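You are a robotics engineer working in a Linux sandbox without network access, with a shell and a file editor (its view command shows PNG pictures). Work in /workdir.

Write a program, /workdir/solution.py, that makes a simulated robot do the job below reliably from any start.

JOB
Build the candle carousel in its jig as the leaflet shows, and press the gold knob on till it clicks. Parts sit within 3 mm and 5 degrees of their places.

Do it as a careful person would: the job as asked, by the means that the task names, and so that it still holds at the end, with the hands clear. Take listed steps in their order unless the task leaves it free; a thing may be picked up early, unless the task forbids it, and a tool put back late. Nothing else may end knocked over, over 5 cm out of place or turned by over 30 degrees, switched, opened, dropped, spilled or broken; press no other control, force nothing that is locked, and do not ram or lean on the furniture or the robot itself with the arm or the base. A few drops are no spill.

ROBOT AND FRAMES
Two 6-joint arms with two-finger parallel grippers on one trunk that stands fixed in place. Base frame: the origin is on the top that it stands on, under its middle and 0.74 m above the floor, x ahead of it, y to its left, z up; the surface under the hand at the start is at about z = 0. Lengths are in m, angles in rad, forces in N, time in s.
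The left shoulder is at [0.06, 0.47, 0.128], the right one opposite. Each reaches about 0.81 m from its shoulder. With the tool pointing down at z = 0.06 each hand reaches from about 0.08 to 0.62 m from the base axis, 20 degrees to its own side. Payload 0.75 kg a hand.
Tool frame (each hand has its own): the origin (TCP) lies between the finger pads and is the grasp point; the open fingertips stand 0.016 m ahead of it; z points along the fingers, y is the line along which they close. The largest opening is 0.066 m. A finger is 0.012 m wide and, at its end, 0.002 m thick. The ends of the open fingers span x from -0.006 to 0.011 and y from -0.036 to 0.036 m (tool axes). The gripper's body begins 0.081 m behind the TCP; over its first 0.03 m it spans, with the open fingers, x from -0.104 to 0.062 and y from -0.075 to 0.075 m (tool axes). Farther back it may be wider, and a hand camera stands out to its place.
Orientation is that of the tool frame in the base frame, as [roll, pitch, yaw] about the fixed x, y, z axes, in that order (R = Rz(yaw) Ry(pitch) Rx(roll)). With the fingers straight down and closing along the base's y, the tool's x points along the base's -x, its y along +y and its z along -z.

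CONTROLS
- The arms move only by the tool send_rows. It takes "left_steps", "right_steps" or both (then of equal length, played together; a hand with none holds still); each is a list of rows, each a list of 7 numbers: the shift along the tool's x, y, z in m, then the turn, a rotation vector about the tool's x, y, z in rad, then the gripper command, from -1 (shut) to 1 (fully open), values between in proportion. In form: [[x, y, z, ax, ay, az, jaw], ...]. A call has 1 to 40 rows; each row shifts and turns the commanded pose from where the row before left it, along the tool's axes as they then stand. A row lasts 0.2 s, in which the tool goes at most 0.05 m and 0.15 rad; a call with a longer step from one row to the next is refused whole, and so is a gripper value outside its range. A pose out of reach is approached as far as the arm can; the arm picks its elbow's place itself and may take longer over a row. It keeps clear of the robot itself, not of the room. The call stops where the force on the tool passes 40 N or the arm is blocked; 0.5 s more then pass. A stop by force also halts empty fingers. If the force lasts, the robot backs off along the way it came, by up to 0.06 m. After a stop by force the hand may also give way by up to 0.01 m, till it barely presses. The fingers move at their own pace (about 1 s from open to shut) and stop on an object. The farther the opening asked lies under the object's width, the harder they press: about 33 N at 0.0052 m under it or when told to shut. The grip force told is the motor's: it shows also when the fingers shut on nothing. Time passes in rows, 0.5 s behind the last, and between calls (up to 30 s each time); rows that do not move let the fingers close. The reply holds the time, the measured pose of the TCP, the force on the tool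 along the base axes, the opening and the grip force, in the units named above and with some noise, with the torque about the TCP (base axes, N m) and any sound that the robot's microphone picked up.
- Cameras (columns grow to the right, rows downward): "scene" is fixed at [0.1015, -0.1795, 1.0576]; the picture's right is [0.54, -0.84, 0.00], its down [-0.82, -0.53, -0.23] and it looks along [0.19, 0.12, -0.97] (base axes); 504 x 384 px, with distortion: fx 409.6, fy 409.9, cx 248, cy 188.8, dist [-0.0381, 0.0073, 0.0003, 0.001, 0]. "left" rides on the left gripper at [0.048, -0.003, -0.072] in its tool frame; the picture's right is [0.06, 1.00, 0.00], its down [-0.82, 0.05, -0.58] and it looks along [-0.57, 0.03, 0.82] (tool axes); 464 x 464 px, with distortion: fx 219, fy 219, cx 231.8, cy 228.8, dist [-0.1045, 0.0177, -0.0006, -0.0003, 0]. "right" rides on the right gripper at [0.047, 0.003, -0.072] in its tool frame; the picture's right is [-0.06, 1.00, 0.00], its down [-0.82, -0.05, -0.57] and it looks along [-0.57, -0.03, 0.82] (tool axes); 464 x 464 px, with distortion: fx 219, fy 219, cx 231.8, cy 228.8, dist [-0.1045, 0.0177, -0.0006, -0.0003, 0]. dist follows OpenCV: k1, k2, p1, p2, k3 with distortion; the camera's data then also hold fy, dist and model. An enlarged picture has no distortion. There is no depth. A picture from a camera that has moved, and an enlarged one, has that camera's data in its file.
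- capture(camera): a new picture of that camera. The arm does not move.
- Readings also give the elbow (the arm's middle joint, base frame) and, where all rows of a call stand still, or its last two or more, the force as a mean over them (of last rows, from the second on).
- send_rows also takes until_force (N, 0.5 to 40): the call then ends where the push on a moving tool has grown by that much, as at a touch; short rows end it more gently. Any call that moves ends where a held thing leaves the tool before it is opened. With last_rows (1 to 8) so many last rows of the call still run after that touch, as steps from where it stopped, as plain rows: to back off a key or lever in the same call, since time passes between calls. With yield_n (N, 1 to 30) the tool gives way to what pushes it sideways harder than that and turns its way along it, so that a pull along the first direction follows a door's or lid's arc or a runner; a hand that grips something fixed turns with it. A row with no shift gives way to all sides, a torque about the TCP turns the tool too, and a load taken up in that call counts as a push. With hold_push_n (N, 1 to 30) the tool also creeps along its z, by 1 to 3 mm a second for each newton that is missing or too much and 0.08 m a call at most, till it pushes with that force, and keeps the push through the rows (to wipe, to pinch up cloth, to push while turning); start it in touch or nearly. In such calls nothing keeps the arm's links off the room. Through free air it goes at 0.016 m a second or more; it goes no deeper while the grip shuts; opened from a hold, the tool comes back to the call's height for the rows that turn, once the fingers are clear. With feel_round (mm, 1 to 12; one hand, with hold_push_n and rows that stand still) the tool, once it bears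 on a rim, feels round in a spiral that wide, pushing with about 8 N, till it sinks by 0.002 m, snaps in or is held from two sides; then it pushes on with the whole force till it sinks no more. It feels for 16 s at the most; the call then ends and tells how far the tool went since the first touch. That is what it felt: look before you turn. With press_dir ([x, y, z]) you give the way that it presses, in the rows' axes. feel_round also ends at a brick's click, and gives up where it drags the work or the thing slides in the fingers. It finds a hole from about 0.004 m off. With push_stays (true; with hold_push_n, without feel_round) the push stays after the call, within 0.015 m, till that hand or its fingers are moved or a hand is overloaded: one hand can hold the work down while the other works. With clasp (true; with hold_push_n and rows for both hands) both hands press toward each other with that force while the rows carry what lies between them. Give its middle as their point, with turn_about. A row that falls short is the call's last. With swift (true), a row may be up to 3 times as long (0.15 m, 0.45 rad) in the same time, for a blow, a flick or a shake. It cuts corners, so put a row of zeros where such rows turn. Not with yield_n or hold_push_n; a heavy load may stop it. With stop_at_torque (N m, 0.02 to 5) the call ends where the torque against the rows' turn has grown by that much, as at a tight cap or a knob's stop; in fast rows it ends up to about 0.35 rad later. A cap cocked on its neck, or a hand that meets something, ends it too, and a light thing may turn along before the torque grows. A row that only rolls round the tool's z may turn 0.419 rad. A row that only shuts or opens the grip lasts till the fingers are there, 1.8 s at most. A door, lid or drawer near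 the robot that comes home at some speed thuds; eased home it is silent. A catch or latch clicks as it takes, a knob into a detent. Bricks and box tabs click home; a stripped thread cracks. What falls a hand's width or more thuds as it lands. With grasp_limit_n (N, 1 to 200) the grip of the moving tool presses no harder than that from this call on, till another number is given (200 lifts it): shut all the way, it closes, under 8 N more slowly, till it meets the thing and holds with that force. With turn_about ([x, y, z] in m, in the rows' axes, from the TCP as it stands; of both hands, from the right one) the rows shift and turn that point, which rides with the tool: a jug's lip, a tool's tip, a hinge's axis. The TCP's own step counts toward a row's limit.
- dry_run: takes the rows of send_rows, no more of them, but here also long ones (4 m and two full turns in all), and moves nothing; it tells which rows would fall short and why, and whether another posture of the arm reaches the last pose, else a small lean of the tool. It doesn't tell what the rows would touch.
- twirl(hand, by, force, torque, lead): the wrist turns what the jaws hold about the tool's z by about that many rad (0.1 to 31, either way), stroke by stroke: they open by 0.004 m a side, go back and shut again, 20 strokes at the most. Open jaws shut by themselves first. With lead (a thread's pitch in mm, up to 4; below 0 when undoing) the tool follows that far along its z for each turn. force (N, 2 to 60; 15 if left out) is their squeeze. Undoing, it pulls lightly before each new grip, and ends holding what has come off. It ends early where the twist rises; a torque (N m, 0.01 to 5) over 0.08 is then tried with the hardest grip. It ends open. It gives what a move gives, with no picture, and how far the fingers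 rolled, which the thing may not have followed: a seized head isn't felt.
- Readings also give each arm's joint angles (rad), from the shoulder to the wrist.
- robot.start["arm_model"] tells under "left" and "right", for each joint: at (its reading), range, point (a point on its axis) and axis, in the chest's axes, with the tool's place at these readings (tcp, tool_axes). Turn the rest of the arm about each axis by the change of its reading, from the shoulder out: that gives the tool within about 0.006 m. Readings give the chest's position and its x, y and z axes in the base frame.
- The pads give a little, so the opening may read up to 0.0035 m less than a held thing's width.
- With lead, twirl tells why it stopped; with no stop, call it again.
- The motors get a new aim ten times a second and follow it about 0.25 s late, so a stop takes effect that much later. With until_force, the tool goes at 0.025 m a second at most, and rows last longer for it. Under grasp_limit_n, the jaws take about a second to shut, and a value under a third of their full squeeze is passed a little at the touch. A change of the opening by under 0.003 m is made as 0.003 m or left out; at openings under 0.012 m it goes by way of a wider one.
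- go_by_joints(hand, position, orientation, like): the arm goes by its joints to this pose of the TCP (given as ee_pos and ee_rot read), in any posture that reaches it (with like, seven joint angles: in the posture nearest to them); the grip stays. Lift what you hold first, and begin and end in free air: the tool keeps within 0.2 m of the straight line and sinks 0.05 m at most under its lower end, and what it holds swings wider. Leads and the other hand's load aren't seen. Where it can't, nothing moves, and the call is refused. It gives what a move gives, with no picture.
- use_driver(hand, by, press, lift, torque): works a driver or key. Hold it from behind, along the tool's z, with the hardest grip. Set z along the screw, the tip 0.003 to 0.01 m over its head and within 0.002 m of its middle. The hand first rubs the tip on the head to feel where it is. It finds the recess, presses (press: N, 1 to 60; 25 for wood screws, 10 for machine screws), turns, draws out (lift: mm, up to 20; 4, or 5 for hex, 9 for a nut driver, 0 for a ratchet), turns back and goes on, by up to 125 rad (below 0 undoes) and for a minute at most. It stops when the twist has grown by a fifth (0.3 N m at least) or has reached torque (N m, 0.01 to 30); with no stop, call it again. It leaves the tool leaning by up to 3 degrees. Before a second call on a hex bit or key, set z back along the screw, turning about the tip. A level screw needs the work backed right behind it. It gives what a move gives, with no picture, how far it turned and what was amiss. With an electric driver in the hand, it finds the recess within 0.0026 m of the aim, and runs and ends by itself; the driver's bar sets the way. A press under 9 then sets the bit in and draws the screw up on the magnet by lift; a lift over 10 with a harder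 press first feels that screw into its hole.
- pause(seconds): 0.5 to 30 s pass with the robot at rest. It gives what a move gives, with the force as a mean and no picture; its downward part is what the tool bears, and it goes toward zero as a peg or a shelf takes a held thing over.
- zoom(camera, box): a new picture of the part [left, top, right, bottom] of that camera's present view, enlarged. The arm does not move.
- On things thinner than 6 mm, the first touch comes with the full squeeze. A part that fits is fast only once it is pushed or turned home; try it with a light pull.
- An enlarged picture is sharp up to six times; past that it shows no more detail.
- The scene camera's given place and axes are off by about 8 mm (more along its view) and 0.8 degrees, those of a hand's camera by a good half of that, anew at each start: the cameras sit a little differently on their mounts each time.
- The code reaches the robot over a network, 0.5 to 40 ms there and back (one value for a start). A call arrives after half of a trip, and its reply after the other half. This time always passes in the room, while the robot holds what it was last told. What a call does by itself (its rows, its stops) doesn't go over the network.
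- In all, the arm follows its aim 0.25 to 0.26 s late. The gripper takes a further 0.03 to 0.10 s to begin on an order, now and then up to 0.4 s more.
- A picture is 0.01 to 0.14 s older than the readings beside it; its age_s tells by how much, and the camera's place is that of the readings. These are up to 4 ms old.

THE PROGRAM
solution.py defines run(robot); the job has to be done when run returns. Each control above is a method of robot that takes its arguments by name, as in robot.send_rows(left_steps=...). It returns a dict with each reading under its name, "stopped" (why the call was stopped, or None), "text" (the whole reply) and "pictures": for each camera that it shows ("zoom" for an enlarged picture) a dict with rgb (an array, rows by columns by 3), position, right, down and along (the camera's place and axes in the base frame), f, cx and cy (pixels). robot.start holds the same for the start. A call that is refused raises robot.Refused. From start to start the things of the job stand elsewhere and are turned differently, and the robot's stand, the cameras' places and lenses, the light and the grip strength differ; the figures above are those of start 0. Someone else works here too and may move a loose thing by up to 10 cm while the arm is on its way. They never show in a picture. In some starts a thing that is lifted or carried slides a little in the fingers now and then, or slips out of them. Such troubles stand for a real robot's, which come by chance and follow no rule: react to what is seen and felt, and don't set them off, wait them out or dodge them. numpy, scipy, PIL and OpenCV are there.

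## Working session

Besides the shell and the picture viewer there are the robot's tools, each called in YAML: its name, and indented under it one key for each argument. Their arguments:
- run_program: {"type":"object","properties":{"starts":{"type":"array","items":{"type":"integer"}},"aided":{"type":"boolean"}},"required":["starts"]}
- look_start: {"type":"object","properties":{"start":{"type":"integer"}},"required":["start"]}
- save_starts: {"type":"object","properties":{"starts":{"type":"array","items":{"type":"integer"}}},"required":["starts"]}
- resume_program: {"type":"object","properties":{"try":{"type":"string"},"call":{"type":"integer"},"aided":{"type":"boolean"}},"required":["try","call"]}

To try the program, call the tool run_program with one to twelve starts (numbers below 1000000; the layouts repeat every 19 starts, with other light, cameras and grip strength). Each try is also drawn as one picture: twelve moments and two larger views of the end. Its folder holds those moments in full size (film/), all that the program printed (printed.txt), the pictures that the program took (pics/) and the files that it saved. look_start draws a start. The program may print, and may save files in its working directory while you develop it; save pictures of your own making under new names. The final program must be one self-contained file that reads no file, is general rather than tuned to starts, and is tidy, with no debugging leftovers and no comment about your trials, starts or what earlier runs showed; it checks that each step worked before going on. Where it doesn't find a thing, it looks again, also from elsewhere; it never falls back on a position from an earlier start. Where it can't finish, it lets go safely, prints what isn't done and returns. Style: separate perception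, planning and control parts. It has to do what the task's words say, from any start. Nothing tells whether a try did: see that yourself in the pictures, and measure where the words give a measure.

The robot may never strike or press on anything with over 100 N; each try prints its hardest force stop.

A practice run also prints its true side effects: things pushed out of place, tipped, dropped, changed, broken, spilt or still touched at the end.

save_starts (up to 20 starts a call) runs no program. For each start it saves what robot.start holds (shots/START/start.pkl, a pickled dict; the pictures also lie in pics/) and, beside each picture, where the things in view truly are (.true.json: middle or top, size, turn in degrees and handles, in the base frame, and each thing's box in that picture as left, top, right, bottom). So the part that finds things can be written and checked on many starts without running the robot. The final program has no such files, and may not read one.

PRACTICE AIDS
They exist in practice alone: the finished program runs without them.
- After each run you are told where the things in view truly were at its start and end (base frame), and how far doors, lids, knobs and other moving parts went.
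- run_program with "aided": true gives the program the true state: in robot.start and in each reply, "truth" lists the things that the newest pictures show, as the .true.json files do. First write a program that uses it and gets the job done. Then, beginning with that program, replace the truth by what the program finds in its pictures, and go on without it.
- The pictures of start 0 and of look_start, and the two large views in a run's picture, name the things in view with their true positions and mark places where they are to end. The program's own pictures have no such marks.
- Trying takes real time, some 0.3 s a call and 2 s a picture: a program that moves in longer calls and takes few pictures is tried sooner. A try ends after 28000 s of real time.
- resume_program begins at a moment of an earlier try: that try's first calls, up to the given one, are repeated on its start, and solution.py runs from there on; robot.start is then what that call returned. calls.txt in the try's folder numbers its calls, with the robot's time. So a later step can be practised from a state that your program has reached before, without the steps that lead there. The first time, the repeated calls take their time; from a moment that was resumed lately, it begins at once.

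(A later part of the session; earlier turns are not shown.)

```bash
cd /workdir; cat src/i_scout.py src/k_job.py
```

```text
# ======================================================================================
# The bench: taking stock of the parts
# ======================================================================================

TILES = [(0, 0, 0.5, 0.5), (0.5, 0, 1, 0.5), (0.25, 0.25, 0.75, 0.75)]    # of a hand's picture, where no finger is


class Stocktaking:
    """Brings the bench's list of things into line with pictures of the table."""

    def __init__(self, bench, wide, close):
        self.bench, self.wide, self.close = bench, wide, close
        self.colours = [Colours(view) for view in wide]

    def take(self):
        """Known parts are checked first. The others are looked for in the seats that are being
        filled, standing, lying, and at last in any attitude."""
        bench = self.bench
        bare = sum(each.through(each.bare, table_grid(PITCH))[0] for each in self.colours) > 0.7
        bench.clearing = cv2.distanceTransform(bare.astype(np.uint8), cv2.DIST_L2, 5) * np.float32(PITCH)
        self.account([bench.base])
        if bench.all(FAR_END):
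            self.find_leaflet()
        for turntable in bench.seated(TURNTABLE):
            self.find_spin(turntable)
        for part in bench.parts():
            self.check(part)
        self.account(bench.all(LEAFLET) + [part for part in bench.parts() if part.credit > SURE])
        for kind in self.short():
            self.search(kind, self.likely(kind, [0], kind.levels))
        self.add_racks()
        if (step := next_step(bench)) and step[0] in self.short():
            self.search(step[0], [raised(seat.pose, seat.mouth * share) for share in (0, 0.5, 1) for seat in step[1]])
        for kind in self.short():
            self.search(kind, self.likely(kind, [kind.lying], [0]))
        for kind in self.short():
            leans = np.arange(0, 130 if kind.lying else 25, 12) * DEG
            self.search(kind, self.likely(kind, leans, np.arange(0, 50, 8) * MM))
        self.claim_seats()

    def short(self):
        """The kinds of which too few have been found for sure."""
        return [kind for kind in KIT if sum(part.credit > SURE for part in self.bench.all(kind)) < kind.count]

    def account(self, things):
        for each in self.colours:
            each.explain(things)

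    def likely(self, kind, leans, levels):
        """The poses that the colours speak for most; those near the base count for more."""
        poses, scores = sightings(self.colours, kind, attitudes_of(kind, leans, levels), self.bench.fixtures())
        scores -= 0.4 * norm(poses[:, :3, 3] - self.bench.base.point(0))
        return [poses[k] for k in itertools.islice(peaks(kind, poses, scores, 0.02), kind.count + 12)]

    def find_leaflet(self):
        found = [examine(self.wide, LEAFLET, pose, [], 12 * MM) for pose in self.likely(LEAFLET, [0], [0])[:3]]
        if found and max(part.support for part in found) > SEEN:
            self.bench.things.remove(*self.bench.all(FAR_END))
            self.bench.things.append(max(found, key=lambda part: part.support))

    def find_spin(self, turntable):
        """The turntable spins freely, and the snowmen with it."""
        bench, before = self.bench, turntable.pose
        views = nearest(self.close, turntable)[:8]

        def spun(yaw):
            turntable.pose = before @ standing(0, 0, 0, yaw)
            bench.reseat()
            return sum(likelihoods(views, part, part.pose[None], setting(part, bench.things), 2.0)[0]
                       for part in [turntable, *bench.seated(SNOWMAN)])

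        rough = max(np.arange(-60, 60, 6) * DEG, key=spun)
        spun(max(rough + np.arange(-4, 5, 2) * DEG, key=spun))

    def check(self, part):
        """Looks for a known part where it was. A seated one may be hard to see and has the benefit of the doubt."""
        bench = self.bench
        seen = examine(self.close, part.kind, part.pose, [thing for thing in bench.things if thing is not part], 5 * MM)
        bears = any(part in other.seat.carriers for other in bench.parts() if other.seat)
        if not part.seat or (seen.support > WELL_SEEN and not part.seat.holds(seen, lax=2) and not bears):
            part.pose, part.seat = seen.pose, None
        part.support = seen.support + (0.25 if part.seat else 0)
        if part.support < SEEN and (seen.showing > 30 and not bears or not part.seat) or self.sunk(part):
            bench.things.remove(part)

    def sunk(self, part):
        """Whether a part that seems to have fallen over would lie within the base or a rack."""
        solid = Bulk.of([(thing.kind.bulk, thing.pose) for thing in self.bench.all(BASE) + self.bench.all(RACK)])
        return lean_of(part.pose) > 45 * DEG and depth_outside(solid.planes, part.marks).min() < 0

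    def search(self, kind, poses):
        """Examines the poses till the kind's count is made up, and keeps the parts that are best borne out."""
        bench = self.bench
        for number, pose in enumerate(poses):
            if number > 2 and kind not in self.short():
                break
            others = [thing for thing in bench.things if thing.kind not in KIT or not thing.overlaps(Part(kind, pose))]
            part = examine(self.close, kind, pose, others, 12 * MM)
            rivals = [other for other in bench.parts() if other.overlaps(part)]
            if (part.support > SEEN and not self.sunk(part)
                    and all(other.credit < (SEEN if other.seat else part.credit) for other in rivals)):
                bench.things = [thing for thing in bench.things if thing not in rivals] + [part]
        for part in sorted(bench.all(kind), key=lambda part: -part.credit)[kind.count:]:
            bench.things.remove(part)
        self.account([part for part in bench.all(kind) if part.credit > SURE])

    def add_racks(self):
        """Candles and pillars come in racks, which run from each to its neighbour."""
        bench = self.bench
        for kind in (CANDLE, PILLAR):
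            feet = [part.point(0) for part in bench.loose(kind) if part.upright]
            for foot in feet if len(feet) > 1 else ():
                along = sorted(np.array(feet) - foot, key=norm)[1]
                if norm(along) < 0.075 and all(norm(rack.point(0) - foot) > 0.02 for rack in bench.all(RACK)):
                    bench.things.append(Part(RACK, standing(*foot[:2], 0, np.arctan2(along[1], along[0]))))
        self.account(bench.all(RACK))

    def claim_seats(self):
        """Counts a part as seated that is seen to be so; but for the knob, whose snap has to be heard."""
        while (step := next_step(self.bench)) and step[0] is not KNOB:
            for part, seat in itertools.product(self.bench.loose(step[0]), step[1]):
                if part.support > SURE and seat.holds(part):
                    part.pose, part.seat = seat.pose_for(part.kind, part.pose), seat
                    break
            else:
                return


class Scout:
    """Looks the table over with the hands' cameras and finds where every part is."""

    def __init__(self, bench):
        self.bench, self.wide, self.close = bench, [], []

    def plan_round(self, count, wanted):
        """Postures for each hand that, together, show the wanted places from several sides."""
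        bench, hands, postures, seen, ways = self.bench, [], [], [], []
        for hand in bench.hands:
            hand.asked_opening = FULL_OPENING
            joints = np.vstack([bench.viewpoints(hand, wanted, (0.28, 0.48), (45, 90), slack) for _ in range(5)])
            rays = wanted - hand.arm.lens(joints)[:, None, :3, 3]
            hands, postures = hands + [hand] * len(joints), postures + list(joints)
            seen.append(hand.shows(joints, wanted) * np.clip((SIGHT - 0.05 - norm(rays)) / 0.15, 0, 1))
            ways.append(unit(rays))
        seen, ways, chosen = np.vstack(seen), np.vstack(ways), []
        gains = seen / np.sqrt(seen.sum(0) + 5) / (1 + (norm(wanted - bench.base.point(0)) / 0.45) ** 6)
        for _ in range(count):
            chosen.append(gains.sum(1).argmax())
            gains *= 1 - seen[chosen[-1]] * (0.6 + 0.4 * np.exp(-(norm(ways - ways[chosen[-1]]) / 0.4) ** 2))
        return {hand: [postures[k] for k in chosen if hands[k] is hand] for hand in bench.hands}

    def plan_review(self, hand):
        """Two postures, far apart, that show the carousel from the side."""
        joints = self.bench.viewpoints(hand, self.bench.base.point(0.08), (0.26, 0.36), (20, 36), slack)[:12]
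        return list(joints[np.argsort(hand.arm.lens(joints)[:, 0, 3])[[0, -1]]]) if len(joints) else []

    def look_round(self, count):
        """Takes whole and enlarged pictures of what is built, and of what isn't yet known to be bare table."""
        bench = self.bench
        wanted = table_grid(PITCH)[::11, 11:-33:11][bench.clearing[::11, 11:-33:11] < 0.03]
        wanted = np.vstack([wanted + 0.005 * UP, wanted + 0.1 * UP])
        wanted = wanted[depth_outside(bench.fixtures().planes, wanted) > 0.02]
        for hand, postures in self.plan_round(count, wanted).items():
            postures += self.plan_review(hand) if bench.seated(TURNTABLE) else []
            while postures:
                corners = bench.route(hand, postures.pop(norm((postures - hand.joints) * LEVERS).argmin()))
                if corners is not None:
                    hand.travel(corners)
                    self.wide.append(view := bench.view(hand, hand.lens()))
                    boxes = (np.array(TILES) * np.tile(view.size, 2)).astype(int).tolist()
                    self.close += [View(bench.link.picture(hand.side, box), view.lens, view.riders) for box in boxes]
            bench.park(hand)

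    def survey(self):
        """Finds every part anew, and looks from more places while one is missing or in doubt."""
        bench, self.wide, self.close = self.bench, [], []
        bench.surveyed, bench.clearing = False, np.zeros(table_grid(PITCH).shape[:2], np.float32)
        for count in (10, 6, 6) if next_step(bench) else (0, 10, 6):
            self.look_round(count)
            stock = Stocktaking(bench, self.wide, self.close)
            stock.take()
            if not stock.short():
                break
        bench.surveyed = all(len(bench.all(kind)) == kind.count for kind in KIT)
# ======================================================================================
# Assembly: the whole job
# ======================================================================================

MOST_ROUNDS = 25     # of taking stock and building on
MOST_MISHAPS = 6     # with no part seated between them
MOST_REGRIPS = 5


class Job:
    def __init__(self, robot):
        self.bench = Bench(robot)
        self.scout, self.fitter = Scout(self.bench), Fitter(self.bench)
        self.mishaps, self.seat = 0, None
        self.late_parts = [KNOB, FAN, BAR]    # still to be judged for whether they would get hemmed in

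    def build(self):
        """Fills the seats in the leaflet's order, after moving aside what would get hemmed in."""
        regrips = 0
        while step := next_step(self.bench):
            planner = Planner(self.bench, max(LEAST_GAP - self.mishaps // 2 * 1.5 * MM, MM), whim=0.3 * self.mishaps)
            move = planner.move_aside(self.late_parts[0]) if self.late_parts else planner.move(*step)
            if move:
                self.seat = move.seat
                self.fitter.make(move)
                regrips, self.mishaps = (0, 0) if move.part.seat else (regrips + 1, self.mishaps)
                if regrips > MOST_REGRIPS:
                    raise Trouble(f"no good grip on the {move.part.kind.name} is found")
            self.late_parts = self.late_parts[1:]

    def clear_hands(self):
        for hand in sorted(self.bench.hands, key=lambda hand: hand.held is None):
            with contextlib.suppress(Trouble):
                self.fitter.clear(hand, self.seat)
        for hand in self.bench.hands * 2:
            with contextlib.suppress(Trouble):
                hand.asked_opening = hand.opening
                self.bench.park(hand)

    def work(self):
        """Each round takes stock and builds on from there, so the last one checks the finished carousel."""
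        bench = self.bench
        for _ in range(MOST_ROUNDS):
            try:
                if not bench.calibrated:
                    bench.calibrate()
                self.scout.survey()
                if not next_step(bench):
                    return
                self.build()
            except (Trouble, ValueError, IndexError) as trouble:
                print(f"Mishap: {trouble}.")
                self.mishaps += 1
            self.clear_hands()
            if self.mishaps >= MOST_MISHAPS:
                return

    def report(self):
        missing = [f"{kind.count - len(self.bench.seated(kind))} x {kind.name}"
                   for kind in KIT if len(self.bench.seated(kind)) < kind.count]
        print("Not done, still to fit: " + ", ".join(missing) if missing else "The carousel is built and its knob pressed on.")


def run(robot):
    job = Job(robot)
    job.work()
    job.report()
```

```bash
cd /workdir; cat src/j_fit.py
```

```text
# ======================================================================================
# Assembly: watching a part closely
# ======================================================================================

IN_HAND = doubt(4, (0.6, 3, 0.6))    # in the tool's axes: a held part can turn only about the pads
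SET_DOWN = doubt(3, (3, 3, 5))
SEATED = {TURNTABLE: doubt((0.4, 0.4, 0.3), (0.3, 0.3, 5)), PILLAR: doubt(0.3, 0.15)}


def squared(kind, in_hand):
    """A part's pose in the tool frame, turned so that its sides lie flat against the pads."""
    across = in_hand[1, :3]
    flat = unit(across * ((0, 1, 0) if kind is BAR else (1, 1, 0)))
    rot = in_hand[:3, :3] @ swing(flat, across)
    return frame(rot, PAD - rot @ apply(inverse(in_hand), PAD))


def slips(part, tool, angles):
    """Poses that a held part takes if it turns about the pads by those angles and slides down between them."""
    pad = apply(tool, PAD)
    drops = np.arange(-4 * MM, part.heights[1] - pad[2] + 9 * MM, MM)
    return (frames(turn(np.outer(angles, tool[:3, 1]))[:, None], pad - np.outer(drops, UP)) @ shifted(part.pose, -pad)).reshape(-1, 4, 4)


class Glance:
    """Pictures of one part from one hand or both. At a seat, the cameras' places and what
    carries the seat are fitted along with the part."""

    def __init__(self, bench, part, hands, seat):
        self.bench, self.part, kind = bench, part, part.kind
        lenses = {hand: hand.lens() for hand in hands if hand}
        self.wide, self.close = [bench.view(hand, lens) for hand, lens in lenses.items()], []
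        sights = [(foot + 5 * MM * UP, min(kind.radius, 0.02 if kind is BAR else 0.03) + 0.02) for foot in kind.feet]
        for hand, lens in lenses.items():
            whole = [(kind.centre, kind.size)] if kind.height > 0.05 and hand is not hands[0] else []
            self.close += [bench.view(hand, lens, apply(part.pose, point), radius) for point, radius in sights + whole]
        self.doubts, self.expected, self.anchors = {}, {}, []
        if seat and not isinstance(seat, Spot):
            self.anchors = [bench.base]
            for lens in lenses.values():
                self.doubts[lens], self.expected[lens] = LENS_DOUBT, lens.pose
            for carrier in bench.seated(TURNTABLE) + bench.seated(PILLAR):
                if carrier in seat.carriers or (kind is BAR and carrier.kind is TURNTABLE):
                    self.doubts[carrier] = SEATED[carrier.kind]
                    self.expected[carrier] = carrier.seat.pose_for(carrier.kind, carrier.pose)

    def likeliest(self, groups, count):
        """The poses, out of groups of similar ones, that the pictures speak for most."""
        part = self.part
        scene = [thing for thing in self.bench.things if thing is not part]
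        scores = [likelihoods(self.wide, Part(part.kind, typical), poses, scene, 2.0) for typical, poses in groups]
        poses = np.vstack([poses for _, poses in groups])
        return [poses[k] for k in itertools.islice(peaks(part.kind, poses, np.concatenate(scores), 4 * MM), count)]

    def fit(self, starts, doubts, expect=lambda pose: pose):
        """Fits the part from each of the starting poses, and keeps the best fit."""
        part, things, doubts = self.part, self.bench.things, {self.part: doubts, **self.doubts}

        def fitting():
            expected = {part: expect(part.pose), **self.expected}
            fit(self.wide, things, doubts, (10, 6, 4), self.anchors, expected)
            fit(self.wide + self.close, things, doubts, (6, 4, 3, 2), self.anchors, expected)

        best_fit(part, starts, doubts, fitting)
        self.bench.reseat()


def apart(kind, one, other):
    """How far the ends of a part are from each other in two poses."""
    points = np.array([*kind.feet, kind.height * UP])
    return norm(apply(one, points) - apply(other, points)).max()


class Watcher:
    """Finds exactly where a part is before it is gripped, while it is held and once it is let go."""

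    def __init__(self, bench):
        self.bench = bench

    def inspect(self, hand, part, reach):
        """Fits a loose part, which may be off by the reach, in the hand's pictures."""
        bench, kind, lens, before = self.bench, part.kind, hand.lens(), Part(part.kind, part.pose)
        views = [bench.view(hand, lens), bench.view(hand, lens, part.middle, kind.size + reach)]
        scene, doubts = [thing for thing in bench.things if thing is not part], {part: resting_doubt(part)}

        def fitting():
            fit(views[:1], bench.things, doubts, (6, 4), expected={part: before.pose})
            fit(views, bench.things, doubts, (6, 4, 3, 2), expected={part: before.pose})

        best_fit(part, [best_place(views[1], kind, [before.pose], scene, reach)[0]], doubts, fitting)
        if part.support < WELL_SEEN:
            best_fit(part, [part.pose, before.pose], doubts, fitting)
        if part.support < SEEN or norm(part.middle - before.middle) > reach:
            part.pose = before.pose
            raise Trouble(f"the {kind.name} isn't where it was")

    def watch(self, hand, seat=None, helper=None):
        """Finds how the held part sits in the fingers, where it may have slid or turned."""
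        part, kind = hand.held, hand.held.kind
        for _ in range(2):
            tool = hand.tool
            before = part.pose = tool @ hand.in_hand
            glance, doubts = Glance(self.bench, part, [hand, helper], seat), firmness(IN_HAND, tool[:3, :3])
            if hand.empty:
                raise Trouble(f"the {kind.name} has slipped out")

            def expect(pose):
                return tool @ squared(kind, inverse(tool) @ pose)

            slid = glance.likeliest([(before, slips(part, tool, np.arange(-12, 13, 1.5) * DEG))], 1)
            glance.fit([before] + [pose for pose in slid if apart(kind, pose, before) > 3.5 * MM], doubts, expect)
            if part.support < WELL_SEEN:
                groups = [slips(Part(kind, before), tool, (angle + np.arange(-4.5, 5, 3)) * DEG) for angle in range(-96, 97, 12)]
                slid = glance.likeliest([(poses[len(poses) // 2 + 4], poses) for poses in groups], 3)
                glance.fit([part.pose] + slid, doubts, expect)
            if part.support > SEEN:
                hand.in_hand = inverse(tool) @ part.pose
                if apart(kind, part.pose, before) < 8 * MM:
                    break
        if part.support < SEEN:
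            part.pose = tool @ hand.in_hand
            raise Trouble(f"the {kind.name} can't be made out in the fingers")

    def confirm(self, part, hands, seat):
        """Checks that a part that has been let go is where it belongs."""
        glance, kind, before = Glance(self.bench, part, hands, seat), part.kind, part.pose
        risen = glance.likeliest([(before, raised(before, np.arange(-3, 15) * MM))], 1)
        glance.fit([before] + [pose for pose in risen if apart(kind, pose, before) > 3.5 * MM], SET_DOWN)
        if isinstance(seat, Spot) and part.support > SEEN and lean_of(inverse(seat.pose) @ part.pose) < 8 * DEG:
            part.pose = shifted(seat.pose_for(kind, part.pose), (part.point(0) - seat.pose[:3, 3]) * (1, 1, 0))
        elif part.support > SEEN and seat.holds(part):
            part.pose, part.seat = seat.pose_for(kind, part.pose), seat
        else:
            raise Trouble(f"the {kind.name} doesn't sit right")

    def post_helper(self, hand, seat):
        """Puts the other hand where its camera sees the seat's mouth from the side; None if it can't."""
        bench, helper, kind = self.bench, self.bench.other(hand), hand.held.kind
        target = apply(seat.pose, seat.gates[-1, 0] * UP)
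        own = unit((hand.arm.lens(hand.joints)[:3, 3] - target)[:2])
        around = np.array([(9, 0, 5), (-9, 0, 5), (0, 9, 5), (0, -9, 5), (0, 0, 25), (0, 0, 45)]) * MM
        points = target + ((kind.feet @ seat.pose[:3, :3].T)[:, None] + around).reshape(-1, 3)

        def merit(joints):
            eyes = helper.arm.lens(joints)[:, :3, 3]
            across = np.abs(unit((eyes - target)[:, :2]) @ (own[1], -own[0]))
            return (3 * bench.visibility(helper, joints, points).mean(1) + across - 5 * norm(eyes - target)
                    - unit(eyes - target)[:, 2] - 0.15 * norm((joints - helper.joints) * LEVERS))

        helper.asked_opening = FULL_OPENING
        for joints in bench.viewpoints(helper, target, (0.14, 0.4), (8, 45), merit, gap=0.04)[:3]:
            corners = bench.route(helper, joints)
            if corners is not None:
                helper.travel(corners)
                return helper
        return None


# ======================================================================================
# Assembly: taking one part to its seat
# ======================================================================================

RUN_UP = 14 * MM
HARDEST_PRESS = 30    # N


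class Fitter:
    """Picks parts up and sets them into their seats, checking each move by eye."""

    def __init__(self, bench):
        self.bench, self.watcher = bench, Watcher(bench)
        self.planner = Planner(bench, least_gap=MM, least_slack=-0.1)

    def make(self, move):
        """Carries out a move; if placing fails with the part still in hand, it is begun once more."""
        hand, part, seat = move.hand, move.part, move.seat
        self.grasp(hand, part, move.tool)
        if not seat.engages(part):
            self.lift(hand, part.heights[0] + lift_of(part.kind))
        try:
            self.place(hand, seat)
        except Trouble:
            if not hand.holds():
                raise
            self.back_out(hand, seat)
            self.place(hand, seat)

    def grasp(self, hand, part, tool):
        """Grips a loose part. The first look is from above its top, as it may have been moved."""
        bench, kind, planned, inspect = self.bench, part.kind, part.pose, self.watcher.inspect

        def goal():
            return part.aligned(planned) @ inverse(planned) @ tool

        hand.asked_opening = kind.width + 2 * ENTRY_SLACK
        rise = max(part.heights[1] + 25 * MM - backed(tool, APPROACH)[2, 3], 25 * MM)
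        bench.go(hand, hand.arm.joints(raised(backed(tool, APPROACH), rise)))
        inspect(hand, part, 12 * MM)
        hand.line(backed(goal(), APPROACH))
        approach = Approach(hand, goal(), -RUN_UP * tool[:3, 2])
        inspect(hand, part, 6 * MM)
        for _ in range(2):
            approach.run(backed(goal(), 18 * MM))
        inspect(hand, part, 4 * MM)
        for _ in range(4):
            arrived = approach.run(goal())
            miss = np.abs(apply(inverse(goal()) @ hand.tool, PAD) - PAD)
            if not arrived or (miss < np.array([1.5, 1.0, 1.5]) * MM).all():
                break
        if norm(miss) > 4 * MM:
            raise Trouble(f"the fingers don't get round the {kind.name}")
        hand.relax()
        hand.grip(0.0)
        if not kind.least_width - 3.5 * MM < hand.opening < kind.width + 1.5 * MM:
            hand.grip(kind.width + 2 * ENTRY_SLACK)
            raise Trouble(f"the grip on the {kind.name} is wrong")
        hand.held, hand.in_hand = part, inverse(hand.tool) @ part.pose

    def lift(self, hand, level):
        """Raises the held part straight up till it is seen to hang above the level, clear of all else."""
        part = hand.held
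        for _ in range(5):
            tools = raised(hand.tool, max(level - part.heights[0], 0) + np.arange(16) * 8 * MM)
            joints = hand.arm.joints(tools)
            clear = self.bench.room(hand, other_arm=False).gaps(joints)[:, 0]
            hand.line(tools[(np.minimum(clear, 6 * MM) - (slack(joints) < -0.1)).argmax()], 8 * MM)
            self.watcher.watch(hand)
            if part.heights[0] > level - 8 * MM:
                return
        raise Trouble(f"the {part.kind.name} doesn't come clear")

    def holding(self, hand, seat, height):
        """The tool pose that holds the part in line with its seat at a height over it."""
        return seat.pose_for(hand.held.kind, hand.tool @ hand.in_hand, height) @ inverse(hand.in_hand)

    def over(self, hand, seat):
        """The merit of the best way to seat the held part, and the tool pose in which it waits for that."""
        kind = hand.held.kind
        merit, tool = self.planner.placing(self.planner.room(hand, kind, EXIT_SLACK), kind, seat, inverse(hand.in_hand))
        return merit, raised(tool, seat.mouth + hover_of(kind))

    def carry(self, hand, seat):
        merit, tool = self.over(hand, seat)
        if merit == -np.inf:
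            raise Trouble(f"the {hand.held.kind.name} can't be seated with this grip")
        self.bench.go(hand, hand.arm.joints(tool))
        hand.held.pose = hand.tool @ hand.in_hand

    def place(self, hand, seat):
        """Carries the held part to its seat, lowers it in, lets go and checks that it sits."""
        part, helper = hand.held, None
        if not seat.engages(part):
            self.carry(hand, seat)
        if isinstance(seat, Spot):
            self.watcher.watch(hand)
            self.set_down(hand, seat)
        else:
            helper = self.watcher.post_helper(hand, seat)
            self.lower(hand, seat, helper)
        self.release(hand)
        self.watcher.confirm(part, [hand, helper], seat)

    def set_down(self, hand, spot):
        approach = Approach(hand, self.holding(hand, spot, spot.mouth), RUN_UP * UP)
        approach.run(self.holding(hand, spot, spot.mouth))
        approach.go_on(self.holding(hand, spot, -MM))
        hand.held.pose = hand.tool @ hand.in_hand

    def release(self, hand):
        """Opens the fingers as far as there is room for, and draws the hand back."""
        kind, slacks = hand.held.kind, np.linspace(EXIT_SLACK, ENTRY_SLACK + 2 * MM, 5)
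        joints = hand.arm.joints(backed(hand.tool, APPROACH * np.array([0, 0.3, 0.6, 1])))
        clear = [min(self.planner.room(hand, kind, beside).gaps(joints)[:, 0].min(), beside) for beside in slacks]
        hand.relax()
        hand.grip(kind.width + 2 * slacks[np.argmax(clear)])
        hand.held = None
        hand.line(backed(hand.tool, APPROACH), 6 * MM)

    def lower(self, hand, seat, helper):
        """Lines the part up just above each gate, lowers it through and pushes it home. What is
        done next depends on where the part is seen to be."""
        part, lined, stuck, misses = hand.held, None, False, 0
        self.watcher.watch(hand, seat, helper)
        approach = Approach(hand, self.holding(hand, seat, seat.mouth), RUN_UP * UP)
        while misses < 10:
            self.check_room(hand, seat)
            beside, height = seat.offset(part)
            ahead = [gate for gate in seat.gates if height > gate[0] - 1.5 * MM or beside > 4 * MM]
            if not ahead and not stuck:
                if self.push_home(hand, seat, helper, approach):
                    return
                stuck, misses = True, misses + 2
                continue
            gate, play = ahead[0] if ahead else seat.gates[-1]
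            above = self.holding(hand, seat, gate + 3 * MM)
            if lined == gate and beside < play * (1 + misses / 4):
                approach.go_on(self.holding(hand, seat, max(gate - 4 * MM, 0)))
                lined, misses = None, misses + (gate == seat.gates[-1, 0])
            elif approach.runs and lined is None and height > gate + 1.5 * MM and gate < seat.mouth:
                approach.go_on(above)
                lined = gate
            else:
                approach.settle(above, apply(hand.in_hand, part.kind.feet), 0.7 * play)
                lined, stuck, misses = gate, False, misses + (lined == gate)
            self.watcher.watch(hand, seat, helper)
        raise Trouble(f"the {part.kind.name} doesn't go in")

    def check_room(self, hand, seat):
        """A part that has slid or turned in the fingers may leave the hand no room at the seat."""
        joints = hand.arm.joints(np.array([self.holding(hand, seat, height) for height in (0, seat.mouth)]))
        if self.planner.room(hand, hand.held.kind, 0).gaps(joints).min() < -MM or slack(joints).min() < -0.15:
            raise Trouble(f"the {hand.held.kind.name} has shifted too far in the fingers")

    def push_home(self, hand, seat, helper, approach):
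        """Lowers the part the rest of the way, and tells whether it got there."""
        part, self.bench.link.heard = hand.held, ""
        for _ in range(2):
            grip = hand.in_hand
            approach.go_on(self.holding(hand, seat, 0.0))
            self.watcher.watch(hand, seat, helper)
            if seat.offset(part)[1] < 1.2 * MM or apart(part.kind, grip, hand.in_hand) < 1.5 * MM:
                break
        if part.kind is KNOB:
            return self.press(hand, seat, helper, approach)
        for _ in range(2):
            if seat.offset(part)[1] < 1.2 * MM or approach.load() > 9:
                break
            approach.push(self.holding(hand, seat, 0.0), 3)
            self.watcher.watch(hand, seat, helper)
        return seat.offset(part)[1] < 1.5 * MM

    def press(self, hand, seat, helper, approach):
        """Presses the knob straight down, harder and harder, till it snaps on."""
        goal, link = self.holding(hand, seat, 0.0), self.bench.link
        for _ in range(25):
            if link.snapped() or approach.load() > HARDEST_PRESS:
                break
            approach.push(goal, 2.5)
        pressed = approach.load() > HARDEST_PRESS
        hand.relax()
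        self.watcher.watch(hand, seat, helper)
        return link.snapped() or (pressed and seat.offset(hand.held)[1] < MM)

    def back_out(self, hand, seat=None):
        """Takes the held part up and away from what it may be touching."""
        part = hand.held
        part.pose = hand.tool @ hand.in_hand
        near = seat and seat.offset(part)[0] < 0.03
        self.lift(hand, max(seat.pose[2, 3] + seat.mouth + 0.02 if near else 0, part.heights[0] + 0.01))

    def put_away(self, hand):
        """Sets the held part down on the table, standing if the grip allows it."""
        kind = hand.held.kind
        for lean in (0, kind.lying, lean_of(hand.tool @ hand.in_hand)):
            merits = {spot: self.over(hand, spot)[0] for spot in self.bench.free_spots(kind, lean)[:25]}
            if max(merits.values(), default=-np.inf) > -np.inf:
                spot = max(merits, key=merits.get)
                self.carry(hand, spot)
                return self.set_down(hand, spot)
        raise Trouble(f"there is no place to set the {kind.name} down")

    def withdraw(self, hand):
        """Takes an empty hand out from among things: back along its fingers or upward, whichever is clearer."""
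        room, steps = self.bench.room(hand), np.arange(6) * 0.01
        ways = [hand.arm.joints(tools) for tools in (backed(hand.tool, steps), raised(hand.tool, steps))]
        clear = [room.gaps(way).min(1) - (slack(way) < -0.1) for way in ways]
        if clear[0][0] < 0.04:
            hand.follow(ways[np.argmax([each.min() + each.mean() for each in clear])][1:])

    def clear(self, hand, seat=None):
        """Frees a hand after a mishap: sets down what it still holds, and draws it back."""
        if hand.holds():
            with contextlib.suppress(Trouble):
                self.back_out(hand, seat)
            with contextlib.suppress(Trouble):
                if hand.holds():
                    self.put_away(hand)
        if hand.holds():
            self.release(hand)
        else:
            self.withdraw(hand)
```

```bash
cd /workdir; python3 dev/build.py; cat dev/build.py dev/dbg.py dev/lg.py dev/x6.py dev/sh.sh; tail -30 runs/029_start18/log.txt | cut -c1-220
```

```text
2609 lines
import glob,sys
s=''
for f in sorted(glob.glob('/workdir/src/*.py')): s+=open(f).read().rstrip('\n')+'\n\n\n'
for h in sys.argv[1:]: s+=open(f'/workdir/dev/{h}.py').read()+'\n\n'
open('/workdir/solution.py','w').write(s.rstrip('\n')+'\n')
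print(s.count('\n'),'lines')
# ---- development hooks
import pickle, time, sys
np.set_printoptions(precision=2, suppress=True, linewidth=200)
_fit, _N, DUMP = fit, [0], False
def _dump(d):
    pickle.dump(d, open(f'fit{d["n"]:03d}.pkl', 'wb'))
def _overlay(view, traces):
    im = view.rgb.astype(np.uint8)[..., ::-1].copy()
    for t in traces:
        if t.view is view:
            t.update(); ok = t.met() & (t.weight > .1)
            for p, o in zip(t.pixels, ok):
                cv2.circle(im, tuple(int(x) for x in p * 16), 12, (255, 120, 0) if o else (255, 0, 255), -1, cv2.LINE_AA, 4)
    return im
def fit(views, scene, doubts, reaches, anchors=(), expected=None):
    before = {b: b.pose for b in doubts}
    traces = _fit(views, scene, doubts, reaches, anchors, expected)
    if reaches[-1] <= 2:
        _N[0] += 1
        name = lambda b: b.kind.name if hasattr(b, "kind") else "fingers" if b.solids else "lens"
        print(f"  fit {_N[0]} {sys._getframe(1).f_code.co_name}:", "; ".join(
            f"{name(b)} {b.support:.2f}" + (f" {twist_between((expected or before).get(b, before[b]), b.pose) / doubt(1, 1)}" if b in doubts else "") for b in [*doubts, *anchors]))
        cv2.imwrite(f"fit{_N[0]:03d}.jpg", np.hstack([cv2.resize(_overlay(v, traces), (464, 464)) for v in views]), [1, 88])
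        if DUMP: _dump(dict(n=_N[0], views=[dict(pic={k: (cv2.imencode('.png', x)[1] if k == 'rgb' else x) for k, x in v.pic.items()}, lens=id(v.lens), pose=v.lens.pose, riders=[(r.solids is PALM, len(r.solids), r.solids[0].corners[0, 1], r.pose) for r in v.riders]) for v in views],
                         scene=[(name(b), b.pose, b in doubts, b in anchors) for b in scene]))
    return traces
_vinit = View.__init__
def _vi(self, picture, lens, riders=()):
    _vinit(self, picture, lens, riders); self.pic = picture
View.__init__ = _vi
SENDS=[]
_send=Hand.send
def _s(self,commands,**o):
    q0,c0,t0=self.joints,self.command,self.link.reply["t"]
    try: _send(self,commands,**o)
    finally: SENDS.append(dict(side=self.side,q0=q0,c0=c0,t0=t0,cmds=np.array(commands),c=self.command,q=self.joints,t=self.link.reply["t"],by=sys._getframe(1).f_code.co_name,held=self.held and self.held.kind.name,w=self.opening,g=self.link.reply[self.side+"_grasp_force"],f=self.link.reply[self.side+"_ft_force"]))
Hand.send=_s
def save():
    pickle.dump(SENDS, open("sends.pkl", "wb"))
NAMES = {"spindle turntable": (TURNTABLE, 30), "snowman figure": (SNOWMAN, 0), "taper candle": (CANDLE, 0), "turned pillar": (PILLAR, 0),
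         "bridge bar": (BAR, 0), "fan wheel": (FAN, 0), "spindle knob": (KNOB, 0)}
import builtins
_log = open("log.txt", "w", buffering=1)
def print(*a, **k): builtins.print(*a, **k, file=_log)
def truth_parts(bench, truth):
    for t in truth:
        if t["name"] in NAMES:
            kind, dy = NAMES[t["name"]]
            p = Part(kind, standing(*t["centre"][:2], t["foot_top_z"][0], (t["yaw"] + dy) * DEG))
            p.pose=shifted(p.pose,bench.base.point(0)-(.33,round((bench.base.point(0)[1]-.02)/.05)*.05+.02,0))
            if not any(o.kind is kind and norm(o.point(0) - p.point(0)) < .012 for o in bench.things):
                bench.things.append(p)
                if kind in (CANDLE, PILLAR): bench.things.append(Part(RACK, standing(*p.pose[:2,3], 0, 90 * DEG)))
    bench.surveyed = True
def truth_of(reply):
    t = reply["truth"]
    return t["things"] if isinstance(t, dict) else t

_call=Link.call
def _c(self,name,**a):
    r=_call(self,name,**a)
    if r.get("heard"): print("HEARD",r["heard"])
    return r
Link.call=_c
# ---- logging hooks
import traceback
def _wrap(cls, name, before=None, after=None):
    old = getattr(cls, name)
    def new(self, *a, **k):
        x = before(self, *a, **k) if before else None
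        try: r = old(self, *a, **k)
        except Trouble as e:
            if not getattr(e, "told", 0):
                e.told = 1; print("!!!!!", e, "@", "/".join(f.name for f in traceback.extract_tb(e.__traceback__) if f.name not in ("new", "_s", "_c")), f"call {CALLS[0]}")
            raise
        if after: after(self, r, x, *a, **k)
        return r
    setattr(cls, name, new)
CALLS = [0]; BENCH = []
def _cnt(s, *a, **k): CALLS[0] += 1
_wrap(Link, "call", _cnt)
def _T(): return f"t={BENCH[0].link.reply['t']:.0f} call {CALLS[0]}"
def _P(p): return f"{p.kind.name} {p.point(0)/MM} lean {lean_of(p.pose)/DEG:.1f} yaw {yaw_of(p.pose)/DEG:.0f} sup {p.support:.2f}{' seated' if p.seat else ''}"
_wrap(Bench, "__init__", None, lambda s, r, x, *a: BENCH.append(s))
_wrap(Bench, "calibrate", None, lambda s, r, x: print("calibrated", _T(), _P(s.base)))
_wrap(Fitter, "make", lambda s, m: print("=====", m.part.kind.name, m.hand.side, type(m.seat).__name__, m.part.point(0)/MM, "->", m.seat.pose[:3, 3]/MM, f"tilt {180-lean_of(m.tool)/DEG:.0f} merit {m.merit:.1f}", _T()))
_wrap(Fitter, "grasp", None, lambda s, r, x, h, *a: print("gripped", f"{h.opening/MM:.1f}", _T()))
_wrap(Watcher, "inspect", lambda s, h, p, r: p.pose, lambda s, r, x, h, p, reach: print("inspect", _P(p), "moved", f"{apart(p.kind, x, p.pose)/MM:.1f}"))
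def _w(s, r, x, h, seat=None, helper=None):
    p = h.held; d = apart(p.kind, x, h.in_hand) / MM
    if d > 6: print("slid", f"{d:.1f}", twist_between(x, h.in_hand) / doubt(1, 1))
    print("watch", f"{p.support:.2f} d={d:.1f}", (np.array(seat.offset(p)) / MM, f"lean {lean_of(inverse(seat.pose) @ p.pose)/DEG:.1f}") if seat else p.point(0) / MM, f"w={h.opening/MM:.1f} fz={h.force[2]:.1f}", "" if helper or not seat else "nohelp", _T())
_wrap(Watcher, "watch", lambda s, h, *a: h.in_hand, _w)
_gfit = Glance.fit
def _gf(s, starts, doubts, *a):
    _gfit(s, starts, doubts, *a)
    if sys._getframe(1).f_code.co_name == "confirm":
        seat = sys._getframe(1).f_locals["seat"]; print("confirm", f"{s.part.support:.2f}", np.array(seat.offset(s.part)) / MM, f"lean {lean_of(inverse(seat.pose) @ s.part.pose)/DEG:.1f}", _T())
Glance.fit = _gf
def _tk(s, r, x):
    print("stock", len(s.wide), "views", f"cpu {time.process_time()-x:.0f}", _T())
    for p in s.bench.things:
        if p.kind is not RACK: print("    ", _P(p))
def _tk0(s):
    if KEEP:
        pickle.dump(dict(base=s.bench.base.pose, arms=[(h.arm.errors, h.arm.given_mount) for h in s.bench.hands], things=[(p.kind.name, p.pose, p.seat is not None) for p in s.bench.things],
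          V=[dict(pic={k: (cv2.imencode('.png', x)[1] if k == 'rgb' else x) for k, x in v.pic.items()}, pose=v.lens.pose, riders=[(len(r.solids), r.pose) for r in v.riders]) for v in s.wide + s.close]), open(f"round{CALLS[0]:04d}.pkl", "wb"))
    return time.process_time()
KEEP = True
_wrap(Stocktaking, "take", _tk0, _tk)
for _n in ("run", "go_on", "push"):
    _wrap(Approach, _n, None, lambda s, r, x, goal, *a, _n=_n: print("   ", _n, r if r is False else "", f"short {s.short_of(goal)/MM:.1f} miss {s.miss(goal, [PAD])/MM:.1f} load {s.load():.1f}"))
for _n in ("clear", "put_away", "back_out", "release", "withdraw", "press", "set_down"):
    _wrap(Fitter, _n, lambda s, h, *a, _n=_n: print(">", _n, h.side, _T()))
for _c_, _n in ((Planner, "move"), (Planner, "move_aside"), (Scout, "survey"), (Bench, "park")):
    _wrap(_c_, _n, lambda *a: time.process_time(), lambda s, r, x, *a, _n=_n: time.process_time() - x > 8 and print("slow", _n, f"{time.process_time()-x:.0f}"))
for _c_, _n in ((Job, "build"), (Scout, "survey"), (Bench, "calibrate")):
    def _mk(old):
        def new(self):
            try: return old(self)
            except (ValueError, IndexError): print("!!!!! BUG", traceback.format_exc()); raise
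        return new
    setattr(_c_, _n, _mk(getattr(_c_, _n)))
_run = run
def run(robot):
    try: _run(robot)
    except BaseException:
        print(traceback.format_exc()); builtins.print(traceback.format_exc()[-400:])
    finally:
        print("CPU", f"{time.process_time():.0f}", _T()); save()
KEEP=False
def _run(robot):
    global ENTRY_SLACK
    j=Job(robot); b=j.bench; b.calibrate(); j.scout.survey(); f=j.fitter
    ENTRY_SLACK=6*MM
    home=b.all(FAN)[0].point(0)*(1,1,0)
    def state(h):
        p=apply(inverse(h.in_hand),PAD)/MM; return f"[r{norm(p[:2]):.1f} z{p[2]:.1f} t{180-lean_of(h.in_hand)/DEG:.0f} s{h.held.support:.2f}]"
    for rep in range(2):
      for hgt,tilt in((25.5,35),(24,35),(22.5,35),(21,35),(25,12),(23,12),(21,12)):
        FAN.heights,FAN.tilts=np.array([hgt])*MM,np.array([tilt])*DEG; grips_on.cache_clear(); o=f"EXP {hgt} {tilt}"
        try:
            pl=Planner(b); ways=pl.ways_to_pick(b.all(FAN),pl.keys(FAN)); key=max(ways,key=lambda k:ways[k][0]); h=key[0]; _,part,tool=ways[key]
            f0=h.force; f.grasp(h,part,tool); o+=state(h)+f" fz{h.force[2]:.0f}"
            f.lift(h,.045); o+=state(h)
            q=h.joints; b.go(h,h.arm.joints(shifted(h.tool,(0.05,0,.2)))); b.go(h,q); f.watcher.watch(h); o+=state(h)
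            spot=Spot(standing(*home)); f.set_down(h,spot); f.release(h); f.watcher.confirm(part,[h],spot)
        except Trouble as e:
            o+=" !"+str(e)[-60:]; j.seat=None; j.clear_hands(); j.scout.survey()
        print(o)
#!/bin/sh
# sh.sh RUN from to   (log lines without fits)
sed -n "$2,$3p" /workdir/runs/$1/log.txt | grep -v '^  fit ' | sed 's/np.float64//g; s/array//g; s/  */ /g; s/[][(),'"'"']//g' | cut -c1-${4:-200}
> clear left t=487 call 312
> withdraw left t=487 call 312
stock 10 views cpu 10 t=565 call 368
     base [ 330.2  -129.67    0.  ] lean 0.0 yaw -0 sup 0.90
     leaflet [ 663.5  -122.64    1.46] lean 0.5 yaw 2 sup 0.54
     bar [497.85 -17.83   7.25] lean 4.9 yaw -67 sup 0.88
     turntable [191.12 122.39   0.78] lean 0.1 yaw -60 sup 0.68
     pillar [386.22  93.22   7.92] lean 0.1 yaw 0 sup 0.60
     pillar [385.54  27.02   7.78] lean 0.1 yaw -0 sup 0.63
     snowman [ 161.83 -125.14    0.29] lean 0.2 yaw -21 sup 0.58
     snowman [166.84 -59.53   0.48] lean 0.1 yaw 3 sup 0.61
     snowman [273.46 215.01   1.18] lean 0.2 yaw 11 sup 0.72
     candle [ 458.02 -272.19    2.9 ] lean 1.5 yaw 0 sup 0.67
     candle [ 458.35 -326.25    3.21] lean 1.7 yaw -0 sup 0.79
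     candle [ 457.94 -381.44    2.76] lean 2.1 yaw 0 sup 0.82
     candle [ 459.7  -436.75    1.02] lean 1.8 yaw -0 sup 0.90
     knob [ 525.88 -213.97   -1.3 ] lean 0.3 yaw 23 sup 0.80
     fan [ 163.23 -336.44    0.14] lean 0.1 yaw -3 sup 0.46
slow survey 14
EXP 21 35[r0.2 z22.4 t35 s0.63] fz1 !ng left the tool; the commanded pose is now the measured one
Traceback (most recent call last):
  File "solution.py", line 2737, in run
    try: _run(robot)
         ~~~~^^^^^^^
  File "solution.py", line 2756, in _run
    pl=Planner(b); ways=pl.ways_to_pick(b.all(FAN),pl.keys(FAN)); key=max(ways,key=lambda k:ways[k][0]); h=key[0]; _,part,tool=ways[key]
                                                                      ~~~^^^^^^^^^^^^^^^^^^^^^^^^^^^^^^
ValueError: max() iterable argument is empty

CPU 90 t=565 call 368
```

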